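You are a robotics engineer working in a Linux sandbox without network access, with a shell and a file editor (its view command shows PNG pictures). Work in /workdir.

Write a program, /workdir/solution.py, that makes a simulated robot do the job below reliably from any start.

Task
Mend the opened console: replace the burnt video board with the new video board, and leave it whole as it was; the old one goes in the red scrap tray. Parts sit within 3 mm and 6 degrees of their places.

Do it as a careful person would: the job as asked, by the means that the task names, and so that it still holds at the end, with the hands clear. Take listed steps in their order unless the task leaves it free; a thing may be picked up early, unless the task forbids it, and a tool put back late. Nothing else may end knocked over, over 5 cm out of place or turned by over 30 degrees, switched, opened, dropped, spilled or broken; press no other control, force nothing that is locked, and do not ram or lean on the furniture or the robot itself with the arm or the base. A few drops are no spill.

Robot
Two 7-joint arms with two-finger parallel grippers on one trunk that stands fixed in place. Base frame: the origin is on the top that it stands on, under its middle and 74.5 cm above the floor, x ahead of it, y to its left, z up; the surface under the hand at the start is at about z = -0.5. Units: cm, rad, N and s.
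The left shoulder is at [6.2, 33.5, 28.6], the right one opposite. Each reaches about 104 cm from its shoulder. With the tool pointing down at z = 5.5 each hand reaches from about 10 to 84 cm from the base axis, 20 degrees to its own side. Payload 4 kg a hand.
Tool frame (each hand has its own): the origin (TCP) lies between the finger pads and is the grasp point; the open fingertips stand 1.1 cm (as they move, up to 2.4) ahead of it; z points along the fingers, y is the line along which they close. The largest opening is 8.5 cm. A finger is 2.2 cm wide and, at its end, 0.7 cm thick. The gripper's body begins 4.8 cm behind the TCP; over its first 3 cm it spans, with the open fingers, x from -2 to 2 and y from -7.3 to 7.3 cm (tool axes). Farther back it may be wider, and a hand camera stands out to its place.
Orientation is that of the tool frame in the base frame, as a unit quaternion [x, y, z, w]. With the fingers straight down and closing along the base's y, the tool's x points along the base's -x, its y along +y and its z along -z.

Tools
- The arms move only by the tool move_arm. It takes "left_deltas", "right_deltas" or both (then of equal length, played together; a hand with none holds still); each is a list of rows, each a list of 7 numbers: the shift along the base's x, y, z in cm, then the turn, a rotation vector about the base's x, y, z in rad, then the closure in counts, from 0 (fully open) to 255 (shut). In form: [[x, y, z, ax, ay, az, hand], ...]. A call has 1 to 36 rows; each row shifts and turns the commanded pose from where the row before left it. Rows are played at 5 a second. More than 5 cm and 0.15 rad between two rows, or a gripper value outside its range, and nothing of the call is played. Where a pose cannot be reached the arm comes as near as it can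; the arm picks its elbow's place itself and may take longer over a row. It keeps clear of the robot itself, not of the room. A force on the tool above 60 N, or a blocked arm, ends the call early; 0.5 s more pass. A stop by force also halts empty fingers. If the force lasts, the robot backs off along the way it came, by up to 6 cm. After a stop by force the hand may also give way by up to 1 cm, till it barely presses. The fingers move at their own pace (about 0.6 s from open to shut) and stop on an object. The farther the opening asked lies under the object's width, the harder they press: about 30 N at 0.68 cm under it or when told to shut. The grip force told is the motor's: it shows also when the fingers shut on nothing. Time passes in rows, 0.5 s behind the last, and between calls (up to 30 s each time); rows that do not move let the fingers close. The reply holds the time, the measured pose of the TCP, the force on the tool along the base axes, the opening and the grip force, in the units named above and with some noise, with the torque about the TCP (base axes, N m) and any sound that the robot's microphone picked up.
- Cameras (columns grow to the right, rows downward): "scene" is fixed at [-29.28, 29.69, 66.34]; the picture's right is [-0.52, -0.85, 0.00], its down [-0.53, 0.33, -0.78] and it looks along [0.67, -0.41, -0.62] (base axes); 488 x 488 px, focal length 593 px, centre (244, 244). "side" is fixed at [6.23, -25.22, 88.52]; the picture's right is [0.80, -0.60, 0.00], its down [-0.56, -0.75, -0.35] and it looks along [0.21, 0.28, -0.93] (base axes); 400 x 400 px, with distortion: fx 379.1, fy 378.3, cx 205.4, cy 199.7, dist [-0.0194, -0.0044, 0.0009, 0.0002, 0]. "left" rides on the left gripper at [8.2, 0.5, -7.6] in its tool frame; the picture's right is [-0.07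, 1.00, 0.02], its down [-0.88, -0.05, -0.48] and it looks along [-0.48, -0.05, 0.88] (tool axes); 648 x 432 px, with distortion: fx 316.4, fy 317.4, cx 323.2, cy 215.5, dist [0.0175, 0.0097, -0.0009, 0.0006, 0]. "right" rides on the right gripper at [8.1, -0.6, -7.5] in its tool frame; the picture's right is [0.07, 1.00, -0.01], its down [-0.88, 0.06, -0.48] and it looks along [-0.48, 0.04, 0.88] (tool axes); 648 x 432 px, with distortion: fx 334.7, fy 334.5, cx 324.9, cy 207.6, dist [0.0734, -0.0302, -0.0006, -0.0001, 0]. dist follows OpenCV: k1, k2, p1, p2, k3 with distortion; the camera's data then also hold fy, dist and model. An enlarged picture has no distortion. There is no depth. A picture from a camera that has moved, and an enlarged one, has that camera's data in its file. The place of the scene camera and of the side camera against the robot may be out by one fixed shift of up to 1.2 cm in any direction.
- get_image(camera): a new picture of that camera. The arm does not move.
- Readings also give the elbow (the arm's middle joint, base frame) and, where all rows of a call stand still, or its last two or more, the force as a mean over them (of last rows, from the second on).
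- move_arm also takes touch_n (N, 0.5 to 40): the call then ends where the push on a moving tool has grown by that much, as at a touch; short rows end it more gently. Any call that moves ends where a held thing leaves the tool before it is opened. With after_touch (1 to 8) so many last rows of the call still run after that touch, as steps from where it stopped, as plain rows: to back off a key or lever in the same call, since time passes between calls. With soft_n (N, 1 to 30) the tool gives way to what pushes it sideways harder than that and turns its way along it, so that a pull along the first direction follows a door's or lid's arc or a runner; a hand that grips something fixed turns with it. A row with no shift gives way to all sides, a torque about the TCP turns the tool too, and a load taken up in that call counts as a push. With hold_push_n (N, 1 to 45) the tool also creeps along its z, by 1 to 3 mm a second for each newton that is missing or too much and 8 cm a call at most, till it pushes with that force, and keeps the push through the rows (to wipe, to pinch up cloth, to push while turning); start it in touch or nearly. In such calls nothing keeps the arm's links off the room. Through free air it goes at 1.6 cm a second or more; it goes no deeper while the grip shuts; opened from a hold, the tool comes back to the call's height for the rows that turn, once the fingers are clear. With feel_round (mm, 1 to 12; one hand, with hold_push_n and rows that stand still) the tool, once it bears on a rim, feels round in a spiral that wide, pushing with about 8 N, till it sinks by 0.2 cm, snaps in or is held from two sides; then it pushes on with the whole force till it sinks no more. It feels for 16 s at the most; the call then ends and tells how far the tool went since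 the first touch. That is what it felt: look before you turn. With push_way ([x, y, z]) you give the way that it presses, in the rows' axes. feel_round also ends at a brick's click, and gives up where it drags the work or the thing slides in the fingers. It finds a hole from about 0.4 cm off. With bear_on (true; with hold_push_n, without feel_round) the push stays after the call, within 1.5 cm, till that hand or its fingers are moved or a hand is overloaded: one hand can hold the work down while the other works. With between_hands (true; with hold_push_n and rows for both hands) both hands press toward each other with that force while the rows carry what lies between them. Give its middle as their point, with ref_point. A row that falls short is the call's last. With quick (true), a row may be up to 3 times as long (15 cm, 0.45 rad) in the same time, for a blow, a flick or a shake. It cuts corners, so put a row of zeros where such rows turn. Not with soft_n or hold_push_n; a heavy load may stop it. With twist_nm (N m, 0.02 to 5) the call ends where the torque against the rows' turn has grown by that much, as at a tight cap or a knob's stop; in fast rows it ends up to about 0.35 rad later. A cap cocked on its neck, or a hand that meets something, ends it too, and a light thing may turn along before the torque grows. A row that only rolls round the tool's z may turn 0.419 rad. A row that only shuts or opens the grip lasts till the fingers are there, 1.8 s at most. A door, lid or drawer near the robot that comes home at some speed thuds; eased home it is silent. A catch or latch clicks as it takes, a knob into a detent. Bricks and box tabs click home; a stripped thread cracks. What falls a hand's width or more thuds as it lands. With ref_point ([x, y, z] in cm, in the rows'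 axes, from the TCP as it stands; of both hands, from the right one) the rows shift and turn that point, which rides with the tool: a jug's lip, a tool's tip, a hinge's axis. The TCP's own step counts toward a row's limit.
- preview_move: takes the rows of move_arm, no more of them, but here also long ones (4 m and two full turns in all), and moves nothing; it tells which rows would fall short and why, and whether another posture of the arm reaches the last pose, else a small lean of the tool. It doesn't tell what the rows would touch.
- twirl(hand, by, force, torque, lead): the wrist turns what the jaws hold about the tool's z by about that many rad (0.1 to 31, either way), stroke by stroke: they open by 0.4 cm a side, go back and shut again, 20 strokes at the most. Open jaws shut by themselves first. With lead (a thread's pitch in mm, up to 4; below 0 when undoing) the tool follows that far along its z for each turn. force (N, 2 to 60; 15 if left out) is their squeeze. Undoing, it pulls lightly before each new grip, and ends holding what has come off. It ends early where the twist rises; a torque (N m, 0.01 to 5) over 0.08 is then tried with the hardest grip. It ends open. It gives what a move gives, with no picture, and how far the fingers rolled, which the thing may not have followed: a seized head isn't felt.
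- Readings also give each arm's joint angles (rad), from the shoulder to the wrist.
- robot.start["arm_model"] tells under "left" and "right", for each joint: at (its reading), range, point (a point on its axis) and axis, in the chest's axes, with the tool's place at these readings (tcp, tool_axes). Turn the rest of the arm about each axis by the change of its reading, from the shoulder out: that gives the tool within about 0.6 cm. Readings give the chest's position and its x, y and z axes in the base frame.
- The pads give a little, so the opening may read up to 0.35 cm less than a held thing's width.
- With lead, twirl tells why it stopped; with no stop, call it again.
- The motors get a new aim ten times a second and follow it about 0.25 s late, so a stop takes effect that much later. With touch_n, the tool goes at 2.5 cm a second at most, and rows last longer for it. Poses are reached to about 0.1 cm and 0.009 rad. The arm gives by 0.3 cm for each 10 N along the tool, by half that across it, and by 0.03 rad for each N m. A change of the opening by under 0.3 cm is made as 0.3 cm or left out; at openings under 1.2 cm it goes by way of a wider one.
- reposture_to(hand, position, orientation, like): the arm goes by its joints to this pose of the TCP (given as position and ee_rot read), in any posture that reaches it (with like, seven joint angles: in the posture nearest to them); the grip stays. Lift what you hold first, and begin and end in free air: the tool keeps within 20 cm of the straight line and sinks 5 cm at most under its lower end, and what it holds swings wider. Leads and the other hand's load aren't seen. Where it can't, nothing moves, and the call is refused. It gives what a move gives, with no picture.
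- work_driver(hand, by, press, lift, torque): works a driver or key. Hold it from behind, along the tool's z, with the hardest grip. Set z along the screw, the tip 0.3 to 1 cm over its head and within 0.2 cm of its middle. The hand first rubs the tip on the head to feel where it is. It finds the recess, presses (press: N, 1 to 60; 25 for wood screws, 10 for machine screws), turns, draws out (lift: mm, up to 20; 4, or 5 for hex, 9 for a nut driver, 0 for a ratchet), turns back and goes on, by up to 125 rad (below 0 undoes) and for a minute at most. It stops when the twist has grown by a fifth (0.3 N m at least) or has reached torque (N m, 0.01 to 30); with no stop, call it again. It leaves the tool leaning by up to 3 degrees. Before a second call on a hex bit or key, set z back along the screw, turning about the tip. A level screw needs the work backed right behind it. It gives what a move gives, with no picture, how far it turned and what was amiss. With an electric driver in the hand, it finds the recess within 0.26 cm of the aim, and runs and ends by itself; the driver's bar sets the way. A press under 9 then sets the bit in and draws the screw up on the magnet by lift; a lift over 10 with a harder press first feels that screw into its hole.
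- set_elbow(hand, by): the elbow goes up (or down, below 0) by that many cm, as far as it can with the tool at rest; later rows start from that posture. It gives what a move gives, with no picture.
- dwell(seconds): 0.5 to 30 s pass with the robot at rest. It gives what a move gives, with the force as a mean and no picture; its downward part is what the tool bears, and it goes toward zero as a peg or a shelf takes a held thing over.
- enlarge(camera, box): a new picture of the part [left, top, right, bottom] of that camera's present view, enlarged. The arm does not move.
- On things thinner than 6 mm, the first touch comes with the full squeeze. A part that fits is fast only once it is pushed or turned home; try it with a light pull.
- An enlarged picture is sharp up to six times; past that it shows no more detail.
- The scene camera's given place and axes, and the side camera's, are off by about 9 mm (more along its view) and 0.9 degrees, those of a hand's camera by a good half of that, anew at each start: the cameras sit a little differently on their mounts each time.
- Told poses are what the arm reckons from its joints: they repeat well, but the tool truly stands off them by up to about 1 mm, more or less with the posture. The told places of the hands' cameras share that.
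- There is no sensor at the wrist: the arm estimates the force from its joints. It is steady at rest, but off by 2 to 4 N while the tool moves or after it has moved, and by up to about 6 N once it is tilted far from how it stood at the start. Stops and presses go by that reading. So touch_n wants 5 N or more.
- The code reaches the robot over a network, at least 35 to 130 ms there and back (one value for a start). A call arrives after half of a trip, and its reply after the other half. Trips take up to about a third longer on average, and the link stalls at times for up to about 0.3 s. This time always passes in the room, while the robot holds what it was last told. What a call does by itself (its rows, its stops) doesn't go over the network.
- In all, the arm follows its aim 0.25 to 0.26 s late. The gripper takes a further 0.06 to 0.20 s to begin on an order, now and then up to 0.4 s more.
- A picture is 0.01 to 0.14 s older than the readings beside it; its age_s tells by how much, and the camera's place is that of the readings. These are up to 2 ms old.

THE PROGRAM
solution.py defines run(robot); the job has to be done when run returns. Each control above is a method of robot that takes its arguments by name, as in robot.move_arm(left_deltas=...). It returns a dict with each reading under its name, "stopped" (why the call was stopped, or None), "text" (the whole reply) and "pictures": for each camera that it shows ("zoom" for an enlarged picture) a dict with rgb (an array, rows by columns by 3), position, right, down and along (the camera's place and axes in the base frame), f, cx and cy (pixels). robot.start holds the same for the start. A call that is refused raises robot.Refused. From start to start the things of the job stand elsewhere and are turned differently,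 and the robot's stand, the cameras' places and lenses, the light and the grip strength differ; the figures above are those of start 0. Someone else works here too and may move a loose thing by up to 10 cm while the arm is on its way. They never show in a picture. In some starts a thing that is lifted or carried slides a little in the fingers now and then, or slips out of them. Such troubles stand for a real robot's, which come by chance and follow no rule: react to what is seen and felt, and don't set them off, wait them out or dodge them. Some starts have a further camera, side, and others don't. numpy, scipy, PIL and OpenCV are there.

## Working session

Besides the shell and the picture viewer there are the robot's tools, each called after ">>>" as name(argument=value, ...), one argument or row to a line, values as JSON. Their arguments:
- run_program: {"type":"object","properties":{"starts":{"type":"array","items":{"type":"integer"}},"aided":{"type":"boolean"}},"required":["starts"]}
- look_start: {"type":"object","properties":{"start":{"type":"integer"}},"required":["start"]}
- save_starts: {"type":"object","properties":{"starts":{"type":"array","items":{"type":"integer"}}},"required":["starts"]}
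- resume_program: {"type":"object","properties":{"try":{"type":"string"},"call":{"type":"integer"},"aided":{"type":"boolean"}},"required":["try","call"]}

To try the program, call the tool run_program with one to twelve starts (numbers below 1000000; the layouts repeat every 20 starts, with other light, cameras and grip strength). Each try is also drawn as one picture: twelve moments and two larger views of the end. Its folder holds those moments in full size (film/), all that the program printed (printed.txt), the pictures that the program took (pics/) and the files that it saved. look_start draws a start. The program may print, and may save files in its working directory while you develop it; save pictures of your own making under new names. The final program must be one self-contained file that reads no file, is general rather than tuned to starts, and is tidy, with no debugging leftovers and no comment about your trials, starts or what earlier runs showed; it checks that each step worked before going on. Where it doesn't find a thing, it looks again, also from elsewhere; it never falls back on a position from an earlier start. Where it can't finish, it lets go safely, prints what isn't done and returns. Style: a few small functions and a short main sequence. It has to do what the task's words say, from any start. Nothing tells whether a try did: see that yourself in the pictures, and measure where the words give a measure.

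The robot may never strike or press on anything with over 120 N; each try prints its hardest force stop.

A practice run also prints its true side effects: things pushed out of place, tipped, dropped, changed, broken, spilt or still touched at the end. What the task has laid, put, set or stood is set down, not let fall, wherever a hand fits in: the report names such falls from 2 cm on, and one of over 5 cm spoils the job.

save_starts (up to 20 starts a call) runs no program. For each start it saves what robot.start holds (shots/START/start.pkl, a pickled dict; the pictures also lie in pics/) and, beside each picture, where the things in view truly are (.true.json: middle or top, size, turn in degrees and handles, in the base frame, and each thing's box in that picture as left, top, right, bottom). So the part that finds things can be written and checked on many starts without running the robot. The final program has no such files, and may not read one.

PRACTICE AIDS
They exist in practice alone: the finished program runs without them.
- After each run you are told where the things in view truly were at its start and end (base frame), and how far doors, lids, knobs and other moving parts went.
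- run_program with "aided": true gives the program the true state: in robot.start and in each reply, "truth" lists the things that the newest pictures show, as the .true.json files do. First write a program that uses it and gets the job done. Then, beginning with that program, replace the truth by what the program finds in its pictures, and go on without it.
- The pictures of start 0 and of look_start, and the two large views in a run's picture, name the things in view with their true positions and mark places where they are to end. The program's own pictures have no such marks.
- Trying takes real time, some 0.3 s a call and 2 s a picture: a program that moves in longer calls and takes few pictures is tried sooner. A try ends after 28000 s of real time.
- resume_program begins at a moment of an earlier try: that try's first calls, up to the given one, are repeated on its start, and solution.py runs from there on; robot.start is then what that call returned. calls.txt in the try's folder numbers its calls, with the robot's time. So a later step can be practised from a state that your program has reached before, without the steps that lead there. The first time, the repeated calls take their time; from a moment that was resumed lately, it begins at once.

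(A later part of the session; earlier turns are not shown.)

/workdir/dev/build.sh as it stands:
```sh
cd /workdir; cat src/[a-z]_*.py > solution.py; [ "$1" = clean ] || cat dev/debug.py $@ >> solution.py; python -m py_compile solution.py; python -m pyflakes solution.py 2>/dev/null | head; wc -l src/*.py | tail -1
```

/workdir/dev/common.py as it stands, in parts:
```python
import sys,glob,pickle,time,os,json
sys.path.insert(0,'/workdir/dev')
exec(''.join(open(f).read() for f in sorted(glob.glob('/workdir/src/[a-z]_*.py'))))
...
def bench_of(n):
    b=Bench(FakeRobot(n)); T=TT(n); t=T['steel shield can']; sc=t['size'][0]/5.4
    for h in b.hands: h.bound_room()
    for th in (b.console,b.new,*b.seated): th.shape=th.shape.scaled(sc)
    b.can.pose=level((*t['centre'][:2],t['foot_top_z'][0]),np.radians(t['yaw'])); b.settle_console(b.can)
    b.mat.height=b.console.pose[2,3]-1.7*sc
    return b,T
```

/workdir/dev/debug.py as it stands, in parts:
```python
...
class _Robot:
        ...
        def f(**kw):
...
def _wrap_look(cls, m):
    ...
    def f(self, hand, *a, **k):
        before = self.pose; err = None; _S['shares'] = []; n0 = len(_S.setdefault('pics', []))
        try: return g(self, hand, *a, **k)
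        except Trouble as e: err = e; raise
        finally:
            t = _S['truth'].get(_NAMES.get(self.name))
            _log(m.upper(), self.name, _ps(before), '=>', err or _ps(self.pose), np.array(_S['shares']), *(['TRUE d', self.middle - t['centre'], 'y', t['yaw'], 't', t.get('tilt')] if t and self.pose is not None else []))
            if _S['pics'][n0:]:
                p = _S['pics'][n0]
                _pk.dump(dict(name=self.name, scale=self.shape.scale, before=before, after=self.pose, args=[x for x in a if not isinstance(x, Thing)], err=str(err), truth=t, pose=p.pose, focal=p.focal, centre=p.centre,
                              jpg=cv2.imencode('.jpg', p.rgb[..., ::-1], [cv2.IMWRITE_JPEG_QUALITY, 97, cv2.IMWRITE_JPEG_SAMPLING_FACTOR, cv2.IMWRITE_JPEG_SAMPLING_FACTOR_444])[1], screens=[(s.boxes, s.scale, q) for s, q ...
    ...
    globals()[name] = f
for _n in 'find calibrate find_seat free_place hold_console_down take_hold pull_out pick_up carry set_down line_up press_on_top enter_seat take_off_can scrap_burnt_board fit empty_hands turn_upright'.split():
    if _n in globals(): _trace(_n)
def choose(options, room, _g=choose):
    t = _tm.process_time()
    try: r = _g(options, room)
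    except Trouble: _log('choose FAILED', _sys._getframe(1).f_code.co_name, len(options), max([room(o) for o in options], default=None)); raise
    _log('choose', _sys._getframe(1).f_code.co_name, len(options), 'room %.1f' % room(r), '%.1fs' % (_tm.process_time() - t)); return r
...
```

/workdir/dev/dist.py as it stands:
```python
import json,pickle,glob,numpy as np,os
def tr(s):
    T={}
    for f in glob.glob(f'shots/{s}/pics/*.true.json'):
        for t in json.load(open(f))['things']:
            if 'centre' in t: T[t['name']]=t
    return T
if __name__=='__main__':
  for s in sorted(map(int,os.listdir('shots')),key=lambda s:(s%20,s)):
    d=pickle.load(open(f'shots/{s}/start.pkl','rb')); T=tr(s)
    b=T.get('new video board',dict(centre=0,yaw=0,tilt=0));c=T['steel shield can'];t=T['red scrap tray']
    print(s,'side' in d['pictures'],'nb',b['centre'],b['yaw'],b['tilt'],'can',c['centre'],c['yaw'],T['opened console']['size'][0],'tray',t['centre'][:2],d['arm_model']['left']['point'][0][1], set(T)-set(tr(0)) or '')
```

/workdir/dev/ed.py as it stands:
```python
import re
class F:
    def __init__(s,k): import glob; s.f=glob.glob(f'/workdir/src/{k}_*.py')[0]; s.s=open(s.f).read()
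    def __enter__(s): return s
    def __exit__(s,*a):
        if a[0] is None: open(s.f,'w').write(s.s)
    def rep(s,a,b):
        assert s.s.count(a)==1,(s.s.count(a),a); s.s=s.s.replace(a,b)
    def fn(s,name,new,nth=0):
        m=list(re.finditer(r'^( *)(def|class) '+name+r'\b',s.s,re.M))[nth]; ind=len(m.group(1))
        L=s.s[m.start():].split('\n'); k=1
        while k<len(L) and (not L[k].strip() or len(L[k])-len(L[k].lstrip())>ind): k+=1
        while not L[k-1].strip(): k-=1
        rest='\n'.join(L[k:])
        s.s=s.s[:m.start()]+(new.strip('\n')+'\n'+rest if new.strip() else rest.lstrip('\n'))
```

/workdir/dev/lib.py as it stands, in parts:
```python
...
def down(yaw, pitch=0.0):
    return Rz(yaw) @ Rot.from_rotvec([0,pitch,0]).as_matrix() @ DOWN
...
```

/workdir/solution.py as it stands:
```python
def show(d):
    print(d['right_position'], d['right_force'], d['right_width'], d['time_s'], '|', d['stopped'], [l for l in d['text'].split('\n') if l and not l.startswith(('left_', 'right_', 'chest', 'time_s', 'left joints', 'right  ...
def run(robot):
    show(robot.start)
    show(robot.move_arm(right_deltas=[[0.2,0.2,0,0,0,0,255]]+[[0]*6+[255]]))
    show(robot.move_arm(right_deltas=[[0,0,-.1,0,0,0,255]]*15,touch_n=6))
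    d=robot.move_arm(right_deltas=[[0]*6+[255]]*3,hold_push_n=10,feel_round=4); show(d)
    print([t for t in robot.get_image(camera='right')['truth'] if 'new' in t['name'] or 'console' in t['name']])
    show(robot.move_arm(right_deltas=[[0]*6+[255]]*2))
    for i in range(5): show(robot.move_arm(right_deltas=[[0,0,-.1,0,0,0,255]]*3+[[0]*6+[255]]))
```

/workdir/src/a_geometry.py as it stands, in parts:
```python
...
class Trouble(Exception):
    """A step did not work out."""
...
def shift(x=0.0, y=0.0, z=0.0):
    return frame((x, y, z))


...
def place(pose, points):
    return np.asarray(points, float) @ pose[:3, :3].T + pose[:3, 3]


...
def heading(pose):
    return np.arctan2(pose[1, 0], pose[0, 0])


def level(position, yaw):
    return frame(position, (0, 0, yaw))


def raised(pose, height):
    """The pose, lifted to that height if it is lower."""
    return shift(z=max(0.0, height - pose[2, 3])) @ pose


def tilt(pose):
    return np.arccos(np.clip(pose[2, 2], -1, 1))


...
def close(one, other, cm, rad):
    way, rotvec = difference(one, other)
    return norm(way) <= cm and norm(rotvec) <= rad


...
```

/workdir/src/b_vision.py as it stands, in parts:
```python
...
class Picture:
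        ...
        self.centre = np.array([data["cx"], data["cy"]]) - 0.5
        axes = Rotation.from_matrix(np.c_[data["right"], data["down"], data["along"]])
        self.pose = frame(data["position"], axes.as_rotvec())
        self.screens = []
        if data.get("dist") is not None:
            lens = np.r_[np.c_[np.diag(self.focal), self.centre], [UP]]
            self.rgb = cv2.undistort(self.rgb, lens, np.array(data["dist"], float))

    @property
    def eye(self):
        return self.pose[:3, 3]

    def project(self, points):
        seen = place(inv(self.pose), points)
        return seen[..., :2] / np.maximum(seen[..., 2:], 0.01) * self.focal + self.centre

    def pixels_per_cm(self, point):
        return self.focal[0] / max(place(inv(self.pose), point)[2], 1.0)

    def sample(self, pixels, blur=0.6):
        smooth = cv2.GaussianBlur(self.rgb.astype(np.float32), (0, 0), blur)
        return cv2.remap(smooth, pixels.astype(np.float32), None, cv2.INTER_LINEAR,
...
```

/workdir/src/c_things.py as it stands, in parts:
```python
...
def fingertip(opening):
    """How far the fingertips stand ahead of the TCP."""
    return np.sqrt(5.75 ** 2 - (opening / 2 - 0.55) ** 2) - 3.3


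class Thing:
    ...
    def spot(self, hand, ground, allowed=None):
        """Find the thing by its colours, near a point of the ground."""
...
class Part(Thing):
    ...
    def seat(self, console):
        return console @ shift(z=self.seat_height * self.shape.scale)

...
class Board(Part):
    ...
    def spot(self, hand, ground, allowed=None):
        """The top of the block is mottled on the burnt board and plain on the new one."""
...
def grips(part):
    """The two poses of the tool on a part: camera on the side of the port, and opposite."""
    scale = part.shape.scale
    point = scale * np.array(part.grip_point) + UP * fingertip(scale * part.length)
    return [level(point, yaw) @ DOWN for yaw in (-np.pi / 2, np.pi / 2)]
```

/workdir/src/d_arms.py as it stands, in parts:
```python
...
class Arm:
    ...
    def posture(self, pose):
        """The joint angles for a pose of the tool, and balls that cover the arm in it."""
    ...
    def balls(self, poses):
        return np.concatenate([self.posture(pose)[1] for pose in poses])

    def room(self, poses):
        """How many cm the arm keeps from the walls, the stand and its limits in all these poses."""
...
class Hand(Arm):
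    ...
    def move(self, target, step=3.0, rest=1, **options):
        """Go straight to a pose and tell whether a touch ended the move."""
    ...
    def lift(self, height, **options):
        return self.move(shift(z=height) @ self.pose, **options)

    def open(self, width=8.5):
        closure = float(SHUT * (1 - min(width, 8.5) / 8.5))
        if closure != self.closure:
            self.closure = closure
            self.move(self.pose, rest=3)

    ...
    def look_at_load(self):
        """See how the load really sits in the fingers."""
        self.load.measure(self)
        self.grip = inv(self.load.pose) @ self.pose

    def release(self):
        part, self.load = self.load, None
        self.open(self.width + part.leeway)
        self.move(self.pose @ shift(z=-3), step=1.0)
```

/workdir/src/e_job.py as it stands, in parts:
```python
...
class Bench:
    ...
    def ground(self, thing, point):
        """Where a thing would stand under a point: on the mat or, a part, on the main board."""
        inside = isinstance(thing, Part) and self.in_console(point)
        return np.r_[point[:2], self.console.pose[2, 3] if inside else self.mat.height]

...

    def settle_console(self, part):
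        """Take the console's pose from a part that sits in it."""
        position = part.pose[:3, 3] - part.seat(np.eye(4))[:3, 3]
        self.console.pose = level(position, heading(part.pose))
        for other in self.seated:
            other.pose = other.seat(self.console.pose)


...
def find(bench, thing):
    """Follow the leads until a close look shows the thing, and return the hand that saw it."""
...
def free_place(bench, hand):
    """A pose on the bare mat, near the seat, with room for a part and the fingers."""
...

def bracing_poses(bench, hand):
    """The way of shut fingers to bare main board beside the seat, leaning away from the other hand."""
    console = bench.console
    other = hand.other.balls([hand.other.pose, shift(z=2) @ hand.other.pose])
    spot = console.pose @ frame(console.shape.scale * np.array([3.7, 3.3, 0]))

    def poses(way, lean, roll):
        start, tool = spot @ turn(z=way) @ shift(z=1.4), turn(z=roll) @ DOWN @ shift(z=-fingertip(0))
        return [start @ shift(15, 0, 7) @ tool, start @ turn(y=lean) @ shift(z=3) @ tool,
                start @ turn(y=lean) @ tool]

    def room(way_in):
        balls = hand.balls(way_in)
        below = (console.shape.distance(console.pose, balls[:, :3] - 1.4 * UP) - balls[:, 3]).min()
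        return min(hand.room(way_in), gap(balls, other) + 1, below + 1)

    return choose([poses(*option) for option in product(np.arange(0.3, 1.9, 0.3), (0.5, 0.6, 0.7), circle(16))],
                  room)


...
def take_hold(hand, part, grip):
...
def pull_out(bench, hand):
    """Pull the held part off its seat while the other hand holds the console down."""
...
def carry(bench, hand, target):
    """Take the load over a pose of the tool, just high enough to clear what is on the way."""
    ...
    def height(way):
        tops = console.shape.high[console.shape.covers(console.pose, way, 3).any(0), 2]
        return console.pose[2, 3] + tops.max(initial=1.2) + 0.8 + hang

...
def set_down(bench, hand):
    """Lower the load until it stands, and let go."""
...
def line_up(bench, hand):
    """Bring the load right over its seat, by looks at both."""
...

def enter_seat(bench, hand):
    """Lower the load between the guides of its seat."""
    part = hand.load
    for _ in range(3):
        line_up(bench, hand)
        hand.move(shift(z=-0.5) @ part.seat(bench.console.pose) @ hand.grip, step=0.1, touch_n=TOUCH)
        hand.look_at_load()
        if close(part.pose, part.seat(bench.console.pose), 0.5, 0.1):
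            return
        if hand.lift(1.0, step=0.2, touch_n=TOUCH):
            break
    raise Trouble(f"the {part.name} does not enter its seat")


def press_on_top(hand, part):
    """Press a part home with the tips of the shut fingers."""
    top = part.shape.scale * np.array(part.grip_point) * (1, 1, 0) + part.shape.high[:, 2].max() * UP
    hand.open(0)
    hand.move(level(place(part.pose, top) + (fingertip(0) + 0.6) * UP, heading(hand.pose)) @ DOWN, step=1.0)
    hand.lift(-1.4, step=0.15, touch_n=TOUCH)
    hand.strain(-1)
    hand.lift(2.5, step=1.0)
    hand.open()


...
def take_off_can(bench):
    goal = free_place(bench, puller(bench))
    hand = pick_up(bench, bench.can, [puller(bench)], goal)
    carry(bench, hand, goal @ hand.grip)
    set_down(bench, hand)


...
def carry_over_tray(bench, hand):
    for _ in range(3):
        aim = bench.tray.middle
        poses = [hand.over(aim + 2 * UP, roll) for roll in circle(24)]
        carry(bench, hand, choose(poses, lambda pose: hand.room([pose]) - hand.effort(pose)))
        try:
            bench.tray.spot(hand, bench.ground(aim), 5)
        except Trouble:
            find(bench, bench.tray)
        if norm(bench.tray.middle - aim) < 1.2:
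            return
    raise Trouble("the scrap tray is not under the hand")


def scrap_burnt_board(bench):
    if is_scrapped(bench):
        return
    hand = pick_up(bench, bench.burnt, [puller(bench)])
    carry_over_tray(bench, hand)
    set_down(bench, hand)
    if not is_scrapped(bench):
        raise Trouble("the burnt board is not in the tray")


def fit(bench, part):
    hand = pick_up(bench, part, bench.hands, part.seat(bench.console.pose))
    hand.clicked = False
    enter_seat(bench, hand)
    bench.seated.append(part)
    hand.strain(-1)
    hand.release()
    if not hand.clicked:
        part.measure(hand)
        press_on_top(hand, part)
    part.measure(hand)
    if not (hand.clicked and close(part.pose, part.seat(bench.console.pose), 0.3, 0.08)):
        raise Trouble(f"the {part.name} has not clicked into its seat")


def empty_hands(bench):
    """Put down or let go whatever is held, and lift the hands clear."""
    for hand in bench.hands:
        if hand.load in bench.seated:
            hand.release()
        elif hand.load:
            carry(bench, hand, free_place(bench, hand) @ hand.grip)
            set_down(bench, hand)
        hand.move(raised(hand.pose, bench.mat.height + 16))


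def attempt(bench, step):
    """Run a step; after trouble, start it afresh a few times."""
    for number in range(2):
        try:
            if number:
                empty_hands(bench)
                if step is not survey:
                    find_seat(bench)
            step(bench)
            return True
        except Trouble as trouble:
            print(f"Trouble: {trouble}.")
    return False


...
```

```bash
cd /workdir && python - <<'E'
import sys,re; sys.path.insert(0,'/workdir/dev')
from ed import F
with F('e') as f:
    f.fn('puller','')
    f.rep('''    def settle_console(self''','''    @property
    def puller(self):
        """The hand on the tray's side of the console pulls; the other has room to hold it down."""
        return min(self.hands, key=lambda hand: place(inv(self.console.pose), hand.shoulder)[0])

    def settle_console(self''')
    f.fn('pick_up','''
def pick_up(bench, part, goal=None):
    """Take a part with the hand and grip that suit it both here and at its goal."""
    if part not in bench.seated:
        find(bench, part)
    poses = [part.pose, part.pose @ shift(z=3.5)] + ([] if goal is None else [goal])
    hands = [bench.puller] if part in (*bench.seated, bench.burnt) else bench.hands
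    options = [(hand, grip, 2.5 * rank) for hand in hands for rank, grip in enumerate(grips(part))]
    hand, grip, _ = choose(options, lambda option: (
        option[0].room([pose @ option[1] for pose in poses]) - option[2]
        - 0.01 * norm(option[0].pose[:3, 3] - part.middle)))
    take_hold(hand, part, grip)
    if part in bench.seated:
        pull_out(bench, hand)
    else:
        hand.lift(1.6, step=0.4)
    hand.look_at_load()
    return hand
''')
    f.rep('tops.max(initial=1.2)','tops.max(initial=1.7)')
    f.fn('enter_seat','''
def enter_seat(bench, hand):
    """Lower the load between the guides of its seat. If it lands on them, feel for the way in."""
    part = hand.load

    def entered():
        hand.look_at_load()
        return close(part.pose, part.seat(bench.console.pose), 0.5, 0.1)

    for _ in range(2):
        line_up(bench, hand)
        hand.move(shift(z=-0.5) @ part.seat(bench.console.pose) @ hand.grip, step=0.1, touch_n=TOUCH)
        if entered():
            return
        hand.move(hand.pose, rest=2, hold_push_n=10, feel_round=4)
        if entered():
            return
        hand.lift(1.0, step=0.2)
    raise Trouble(f"the {part.name} does not enter its seat")
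''')
    f.rep('''    top = part.shape.scale * np.array(part.grip_point) * (1, 1, 0) + part.shape.high[:, 2].max() * UP
    hand.open(0)
    hand.move(level(place(part.pose, top) + (fingertip(0) + 0.6) * UP, heading(hand.pose)) @ DOWN, step=1.0)
''','''    above = place(part.pose, part.top) + (fingertip(0) + 0.6) * UP
    hand.open(0)
    hand.move(level(above, heading(hand.pose)) @ DOWN, step=1.0)
''')
    f.rep('''    goal = free_place(bench, puller(bench))
    hand = pick_up(bench, bench.can, [puller(bench)], goal)''','''    goal = free_place(bench, bench.puller)
    hand = pick_up(bench, bench.can, goal)''')
    f.rep('pick_up(bench, bench.burnt, [puller(bench)])','pick_up(bench, bench.burnt)')
    f.rep('pick_up(bench, part, bench.hands, part.seat','pick_up(bench, part, part.seat')
    f.rep('''            bench.tray.spot(hand, bench.ground(aim), 5)
        except Trouble:''','''            bench.tray.spot(hand, bench.ground(bench.tray, aim))
        except NotFound:''')
    f.fn('empty_hands','''
def empty_hands(bench):
    """Put down or let go whatever is held, and lift the hands clear."""
    for hand in bench.hands:
        if hand.load in bench.seated:
            hand.release()
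        elif hand.load:
            with suppress(NotFound):
                carry(bench, hand, free_place(bench, hand) @ hand.grip)
            set_down(bench, hand)
        hand.move(raised(hand.pose, bench.mat.height + 16))
''')
    f.rep('for number in range(2):','for number in range(4):')
s=open('dev/debug.py').read().replace('hold_console_down','bracing_poses').replace("if not isinstance(x, Thing)]","if isinstance(x, np.ndarray)]")
open('dev/debug.py','w').write(s)
E
cat > /tmp/br.py <<'E'
exec(open('/workdir/dev/common.py').read())
for n in list(range(20))+[31,38,51,58]:
    b,T=bench_of(n); P=b.puller; H=P.other; s=''
    for part in (b.can,b.burnt):
        gs=grips(part); k=np.argmax([P.room([part.pose@g])-2.5*i for i,g in enumerate(gs)]); P.pose=part.pose@gs[k]
        t=time.time(); w=bracing_poses(b,H); t=time.time()-t
        pb=P.balls([P.pose,shift(z=2)@P.pose]); L=inv(b.console.pose)@w[2]; fin=shift(z=-1.4)@w[2]
        s+=' | g%d room %.1f gaps %s q %s lean %.1f way %.1f'%(k,H.room(w),np.array([gap(H.balls([p]),pb) for p in w+[fin]]).round(1),H.posture(w[2])[0][4:].round(1),tilt(L@DOWN),np.arctan2(-L[1,2],-L[0,2]))
    print(n,s,'%.1fs'%t,flush=True)
E
python /tmp/br.py
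```

```text
0  | g0 room 3.3 gaps [8.9 2.5 1.9 2. ] q [-0.7  0.9  0.5] lean 0.7 way 0.6 | g0 room 3.8 gaps [8.1 3.5 1.6 1.6] q [-0.7  0.9  0.1] lean 0.7 way 0.6 0.3s
1  | g0 room 4.0 gaps [9.4 3.  2.4 2.4] q [-0.9  0.8  0.5] lean 0.7 way 0.6 | g0 room 3.3 gaps [8.7 1.9 1.8 1.7] q [-0.7  0.9 -0. ] lean 0.6 way 0.9 0.3s
2  | g0 room 4.0 gaps [9.1 2.8 2.2 2.2] q [-0.8  0.9  0.4] lean 0.7 way 0.6 | g0 room 4.0 gaps [8.4 3.8 1.9 1.8] q [-0.8  0.9 -0. ] lean 0.7 way 0.6 0.3s
3  | g0 room 4.0 gaps [9.2 2.8 2.3 2.2] q [-0.9  0.9  0.4] lean 0.7 way 0.6 | g0 room 3.0 gaps [8.5 1.7 1.6 1.6] q [-0.6  1.  -0.1] lean 0.6 way 0.9 0.3s
4  | g0 room 4.0 gaps [9.5 3.1 2.5 2.4] q [-0.7  1.   0.2] lean 0.7 way 0.6 | g0 room 4.0 gaps [9.1 2.8 1.7 1.8] q [-0.7  1.   0.2] lean 0.7 way 0.6 0.3s
5  | g0 room 4.0 gaps [9.5 3.3 1.9 1.8] q [-0.8  0.9  0.3] lean 0.7 way 0.3 | g0 room 4.0 gaps [8.3 3.3 1.4 1.4] q [-0.8  0.9 -0.1] lean 0.7 way 0.3 0.3s
6  | g0 room 3.7 gaps [9.4 3.  2.4 2.4] q [-1.1  0.8  0.5] lean 0.7 way 0.6 | g0 room 4.0 gaps [8.7 1.9 1.8 1.7] q [-0.8  0.8 -0.1] lean 0.6 way 0.9 0.3s
7  | g0 room 4.0 gaps [9.4 3.  2.4 2.4] q [-0.8  0.9  0.3] lean 0.7 way 0.6 | g0 room 4.0 gaps [8.7 1.9 1.8 1.7] q [-0.6  1.  -0.1] lean 0.6 way 0.9 0.3s
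8  | g0 room 4.0 gaps [8.9 2.5 1.9 2. ] q [-0.9  0.8  0.4] lean 0.7 way 0.6 | g0 room 4.0 gaps [8.2 2.6 2.2 2.2] q [-0.7  1.  -0. ] lean 0.7 way 0.9 0.3s
9  | g0 room 4.0 gaps [9.3 2.9 2.3 2.3] q [-0.6  1.   0.4] lean 0.7 way 0.6 | g0 room 2.8 gaps [8.6 1.8 1.7 1.7] q [-0.5  1.   0. ] lean 0.6 way 0.9 0.3s
10  | g0 room 2.7 gaps [9.1 2.8 2.2 2.2] q [-0.7  1.1  0.2] lean 0.7 way 0.6 | g0 room 2.9 gaps [8.4 3.8 1.9 1.8] q [-0.7  1.1 -0.2] lean 0.7 way 0.6 0.3s
11  | g0 room 2.1 gaps [7.1 1.8 0.5 0.4] q [-1.   0.7 -0.9] lean 0.6 way 1.5 | g0 room 1.4 gaps [6.7 1.  1.1 1.7] q [-1.2  0.8 -0.3] lean 0.7 way 1.5 0.3s
12  | g0 room 4.0 gaps [9.5 3.1 2.5 2.4] q [-0.7  1.   0.4] lean 0.7 way 0.6 | g0 room 4.0 gaps [9.1 2.8 1.7 1.8] q [-0.7  1.   0.4] lean 0.7 way 0.6 0.3s
13  | g0 room 4.0 gaps [9.2 2.8 2.3 2.2] q [-0.8  0.9  0.4] lean 0.7 way 0.6 | g0 room 4.0 gaps [8.9 2.6 1.6 1.6] q [-0.8  0.9  0.4] lean 0.7 way 0.6 0.3s
14  | g0 room 4.0 gaps [9.4 3.2 1.8 1.7] q [-0.6  1.2  0.3] lean 0.7 way 0.3 | g0 room 4.0 gaps [8.2 3.2 1.4 1.3] q [-0.6  1.2 -0.1] lean 0.7 way 0.3 0.3s
15  | g0 room 4.0 gaps [9.4 3.  2.4 2.4] q [-0.9  0.9  0.4] lean 0.7 way 0.6 | g0 room 3.5 gaps [8.7 1.9 1.8 1.7] q [-0.6  0.9 -0.1] lean 0.6 way 0.9 0.3s
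16  | g0 room 4.0 gaps [8.9 2.5 1.9 2. ] q [-1.   0.8  0.5] lean 0.7 way 0.6 | g0 room 4.0 gaps [8.2 2.6 2.2 2.2] q [-0.8  0.9 -0. ] lean 0.7 way 0.9 0.3s
17  | g0 room 4.0 gaps [8.9 2.5 1.9 2. ] q [-0.9  0.9  0.4] lean 0.7 way 0.6 | g0 room 4.0 gaps [8.1 3.5 1.6 1.6] q [-0.9  0.9 -0. ] lean 0.7 way 0.6 0.3s
18  | g0 room 2.1 gaps [7.2 1.2 1.4 2. ] q [-1.1  0.8 -0.4] lean 0.7 way 1.5 | g0 room 2.1 gaps [6.6 0.8 0.9 1.6] q [-1.1  0.8 -0.4] lean 0.7 way 1.5 0.3s
19  | g0 room 4.0 gaps [9.4 3.  2.4 2.4] q [-1.   0.8  0.5] lean 0.7 way 0.6 | g0 room 4.0 gaps [8.7 1.9 1.8 1.7] q [-0.7  0.8 -0. ] lean 0.6 way 0.9 0.3s
31  | g0 room 1.5 gaps [7.4 1.4 1.6 2.2] q [-1.2  0.8 -0.3] lean 0.7 way 1.5 | g0 room 1.5 gaps [6.7 1.  1.1 1.7] q [-1.2  0.8 -0.3] lean 0.7 way 1.5 0.3s
38  | g0 room 2.0 gaps [7.2 1.2 1.4 2. ] q [-1.1  0.8 -0.4] lean 0.7 way 1.5 | g0 room 2.0 gaps [6.6 0.8 0.9 1.6] q [-1.1  0.8 -0.4] lean 0.7 way 1.5 0.3s
51  | g0 room 2.8 gaps [7.4 1.4 1.6 2.2] q [-1.2  0.8 -0.3] lean 0.7 way 1.5 | g0 room 2.8 gaps [6.7 1.  1.1 1.7] q [-1.2  0.8 -0.3] lean 0.7 way 1.5 0.3s
58  | g0 room 1.5 gaps [7.8 2.6 1.1 1.1] q [-1.3  0.5 -0.9] lean 0.6 way 1.2 | g0 room 1.5 gaps [7.3 2.2 0.8 0.8] q [-1.3  0.5 -0.9] lean 0.6 way 1.2 0.3s
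```

```bash
cd /workdir && sh dev/build.sh
```

```text
 1261 total
```

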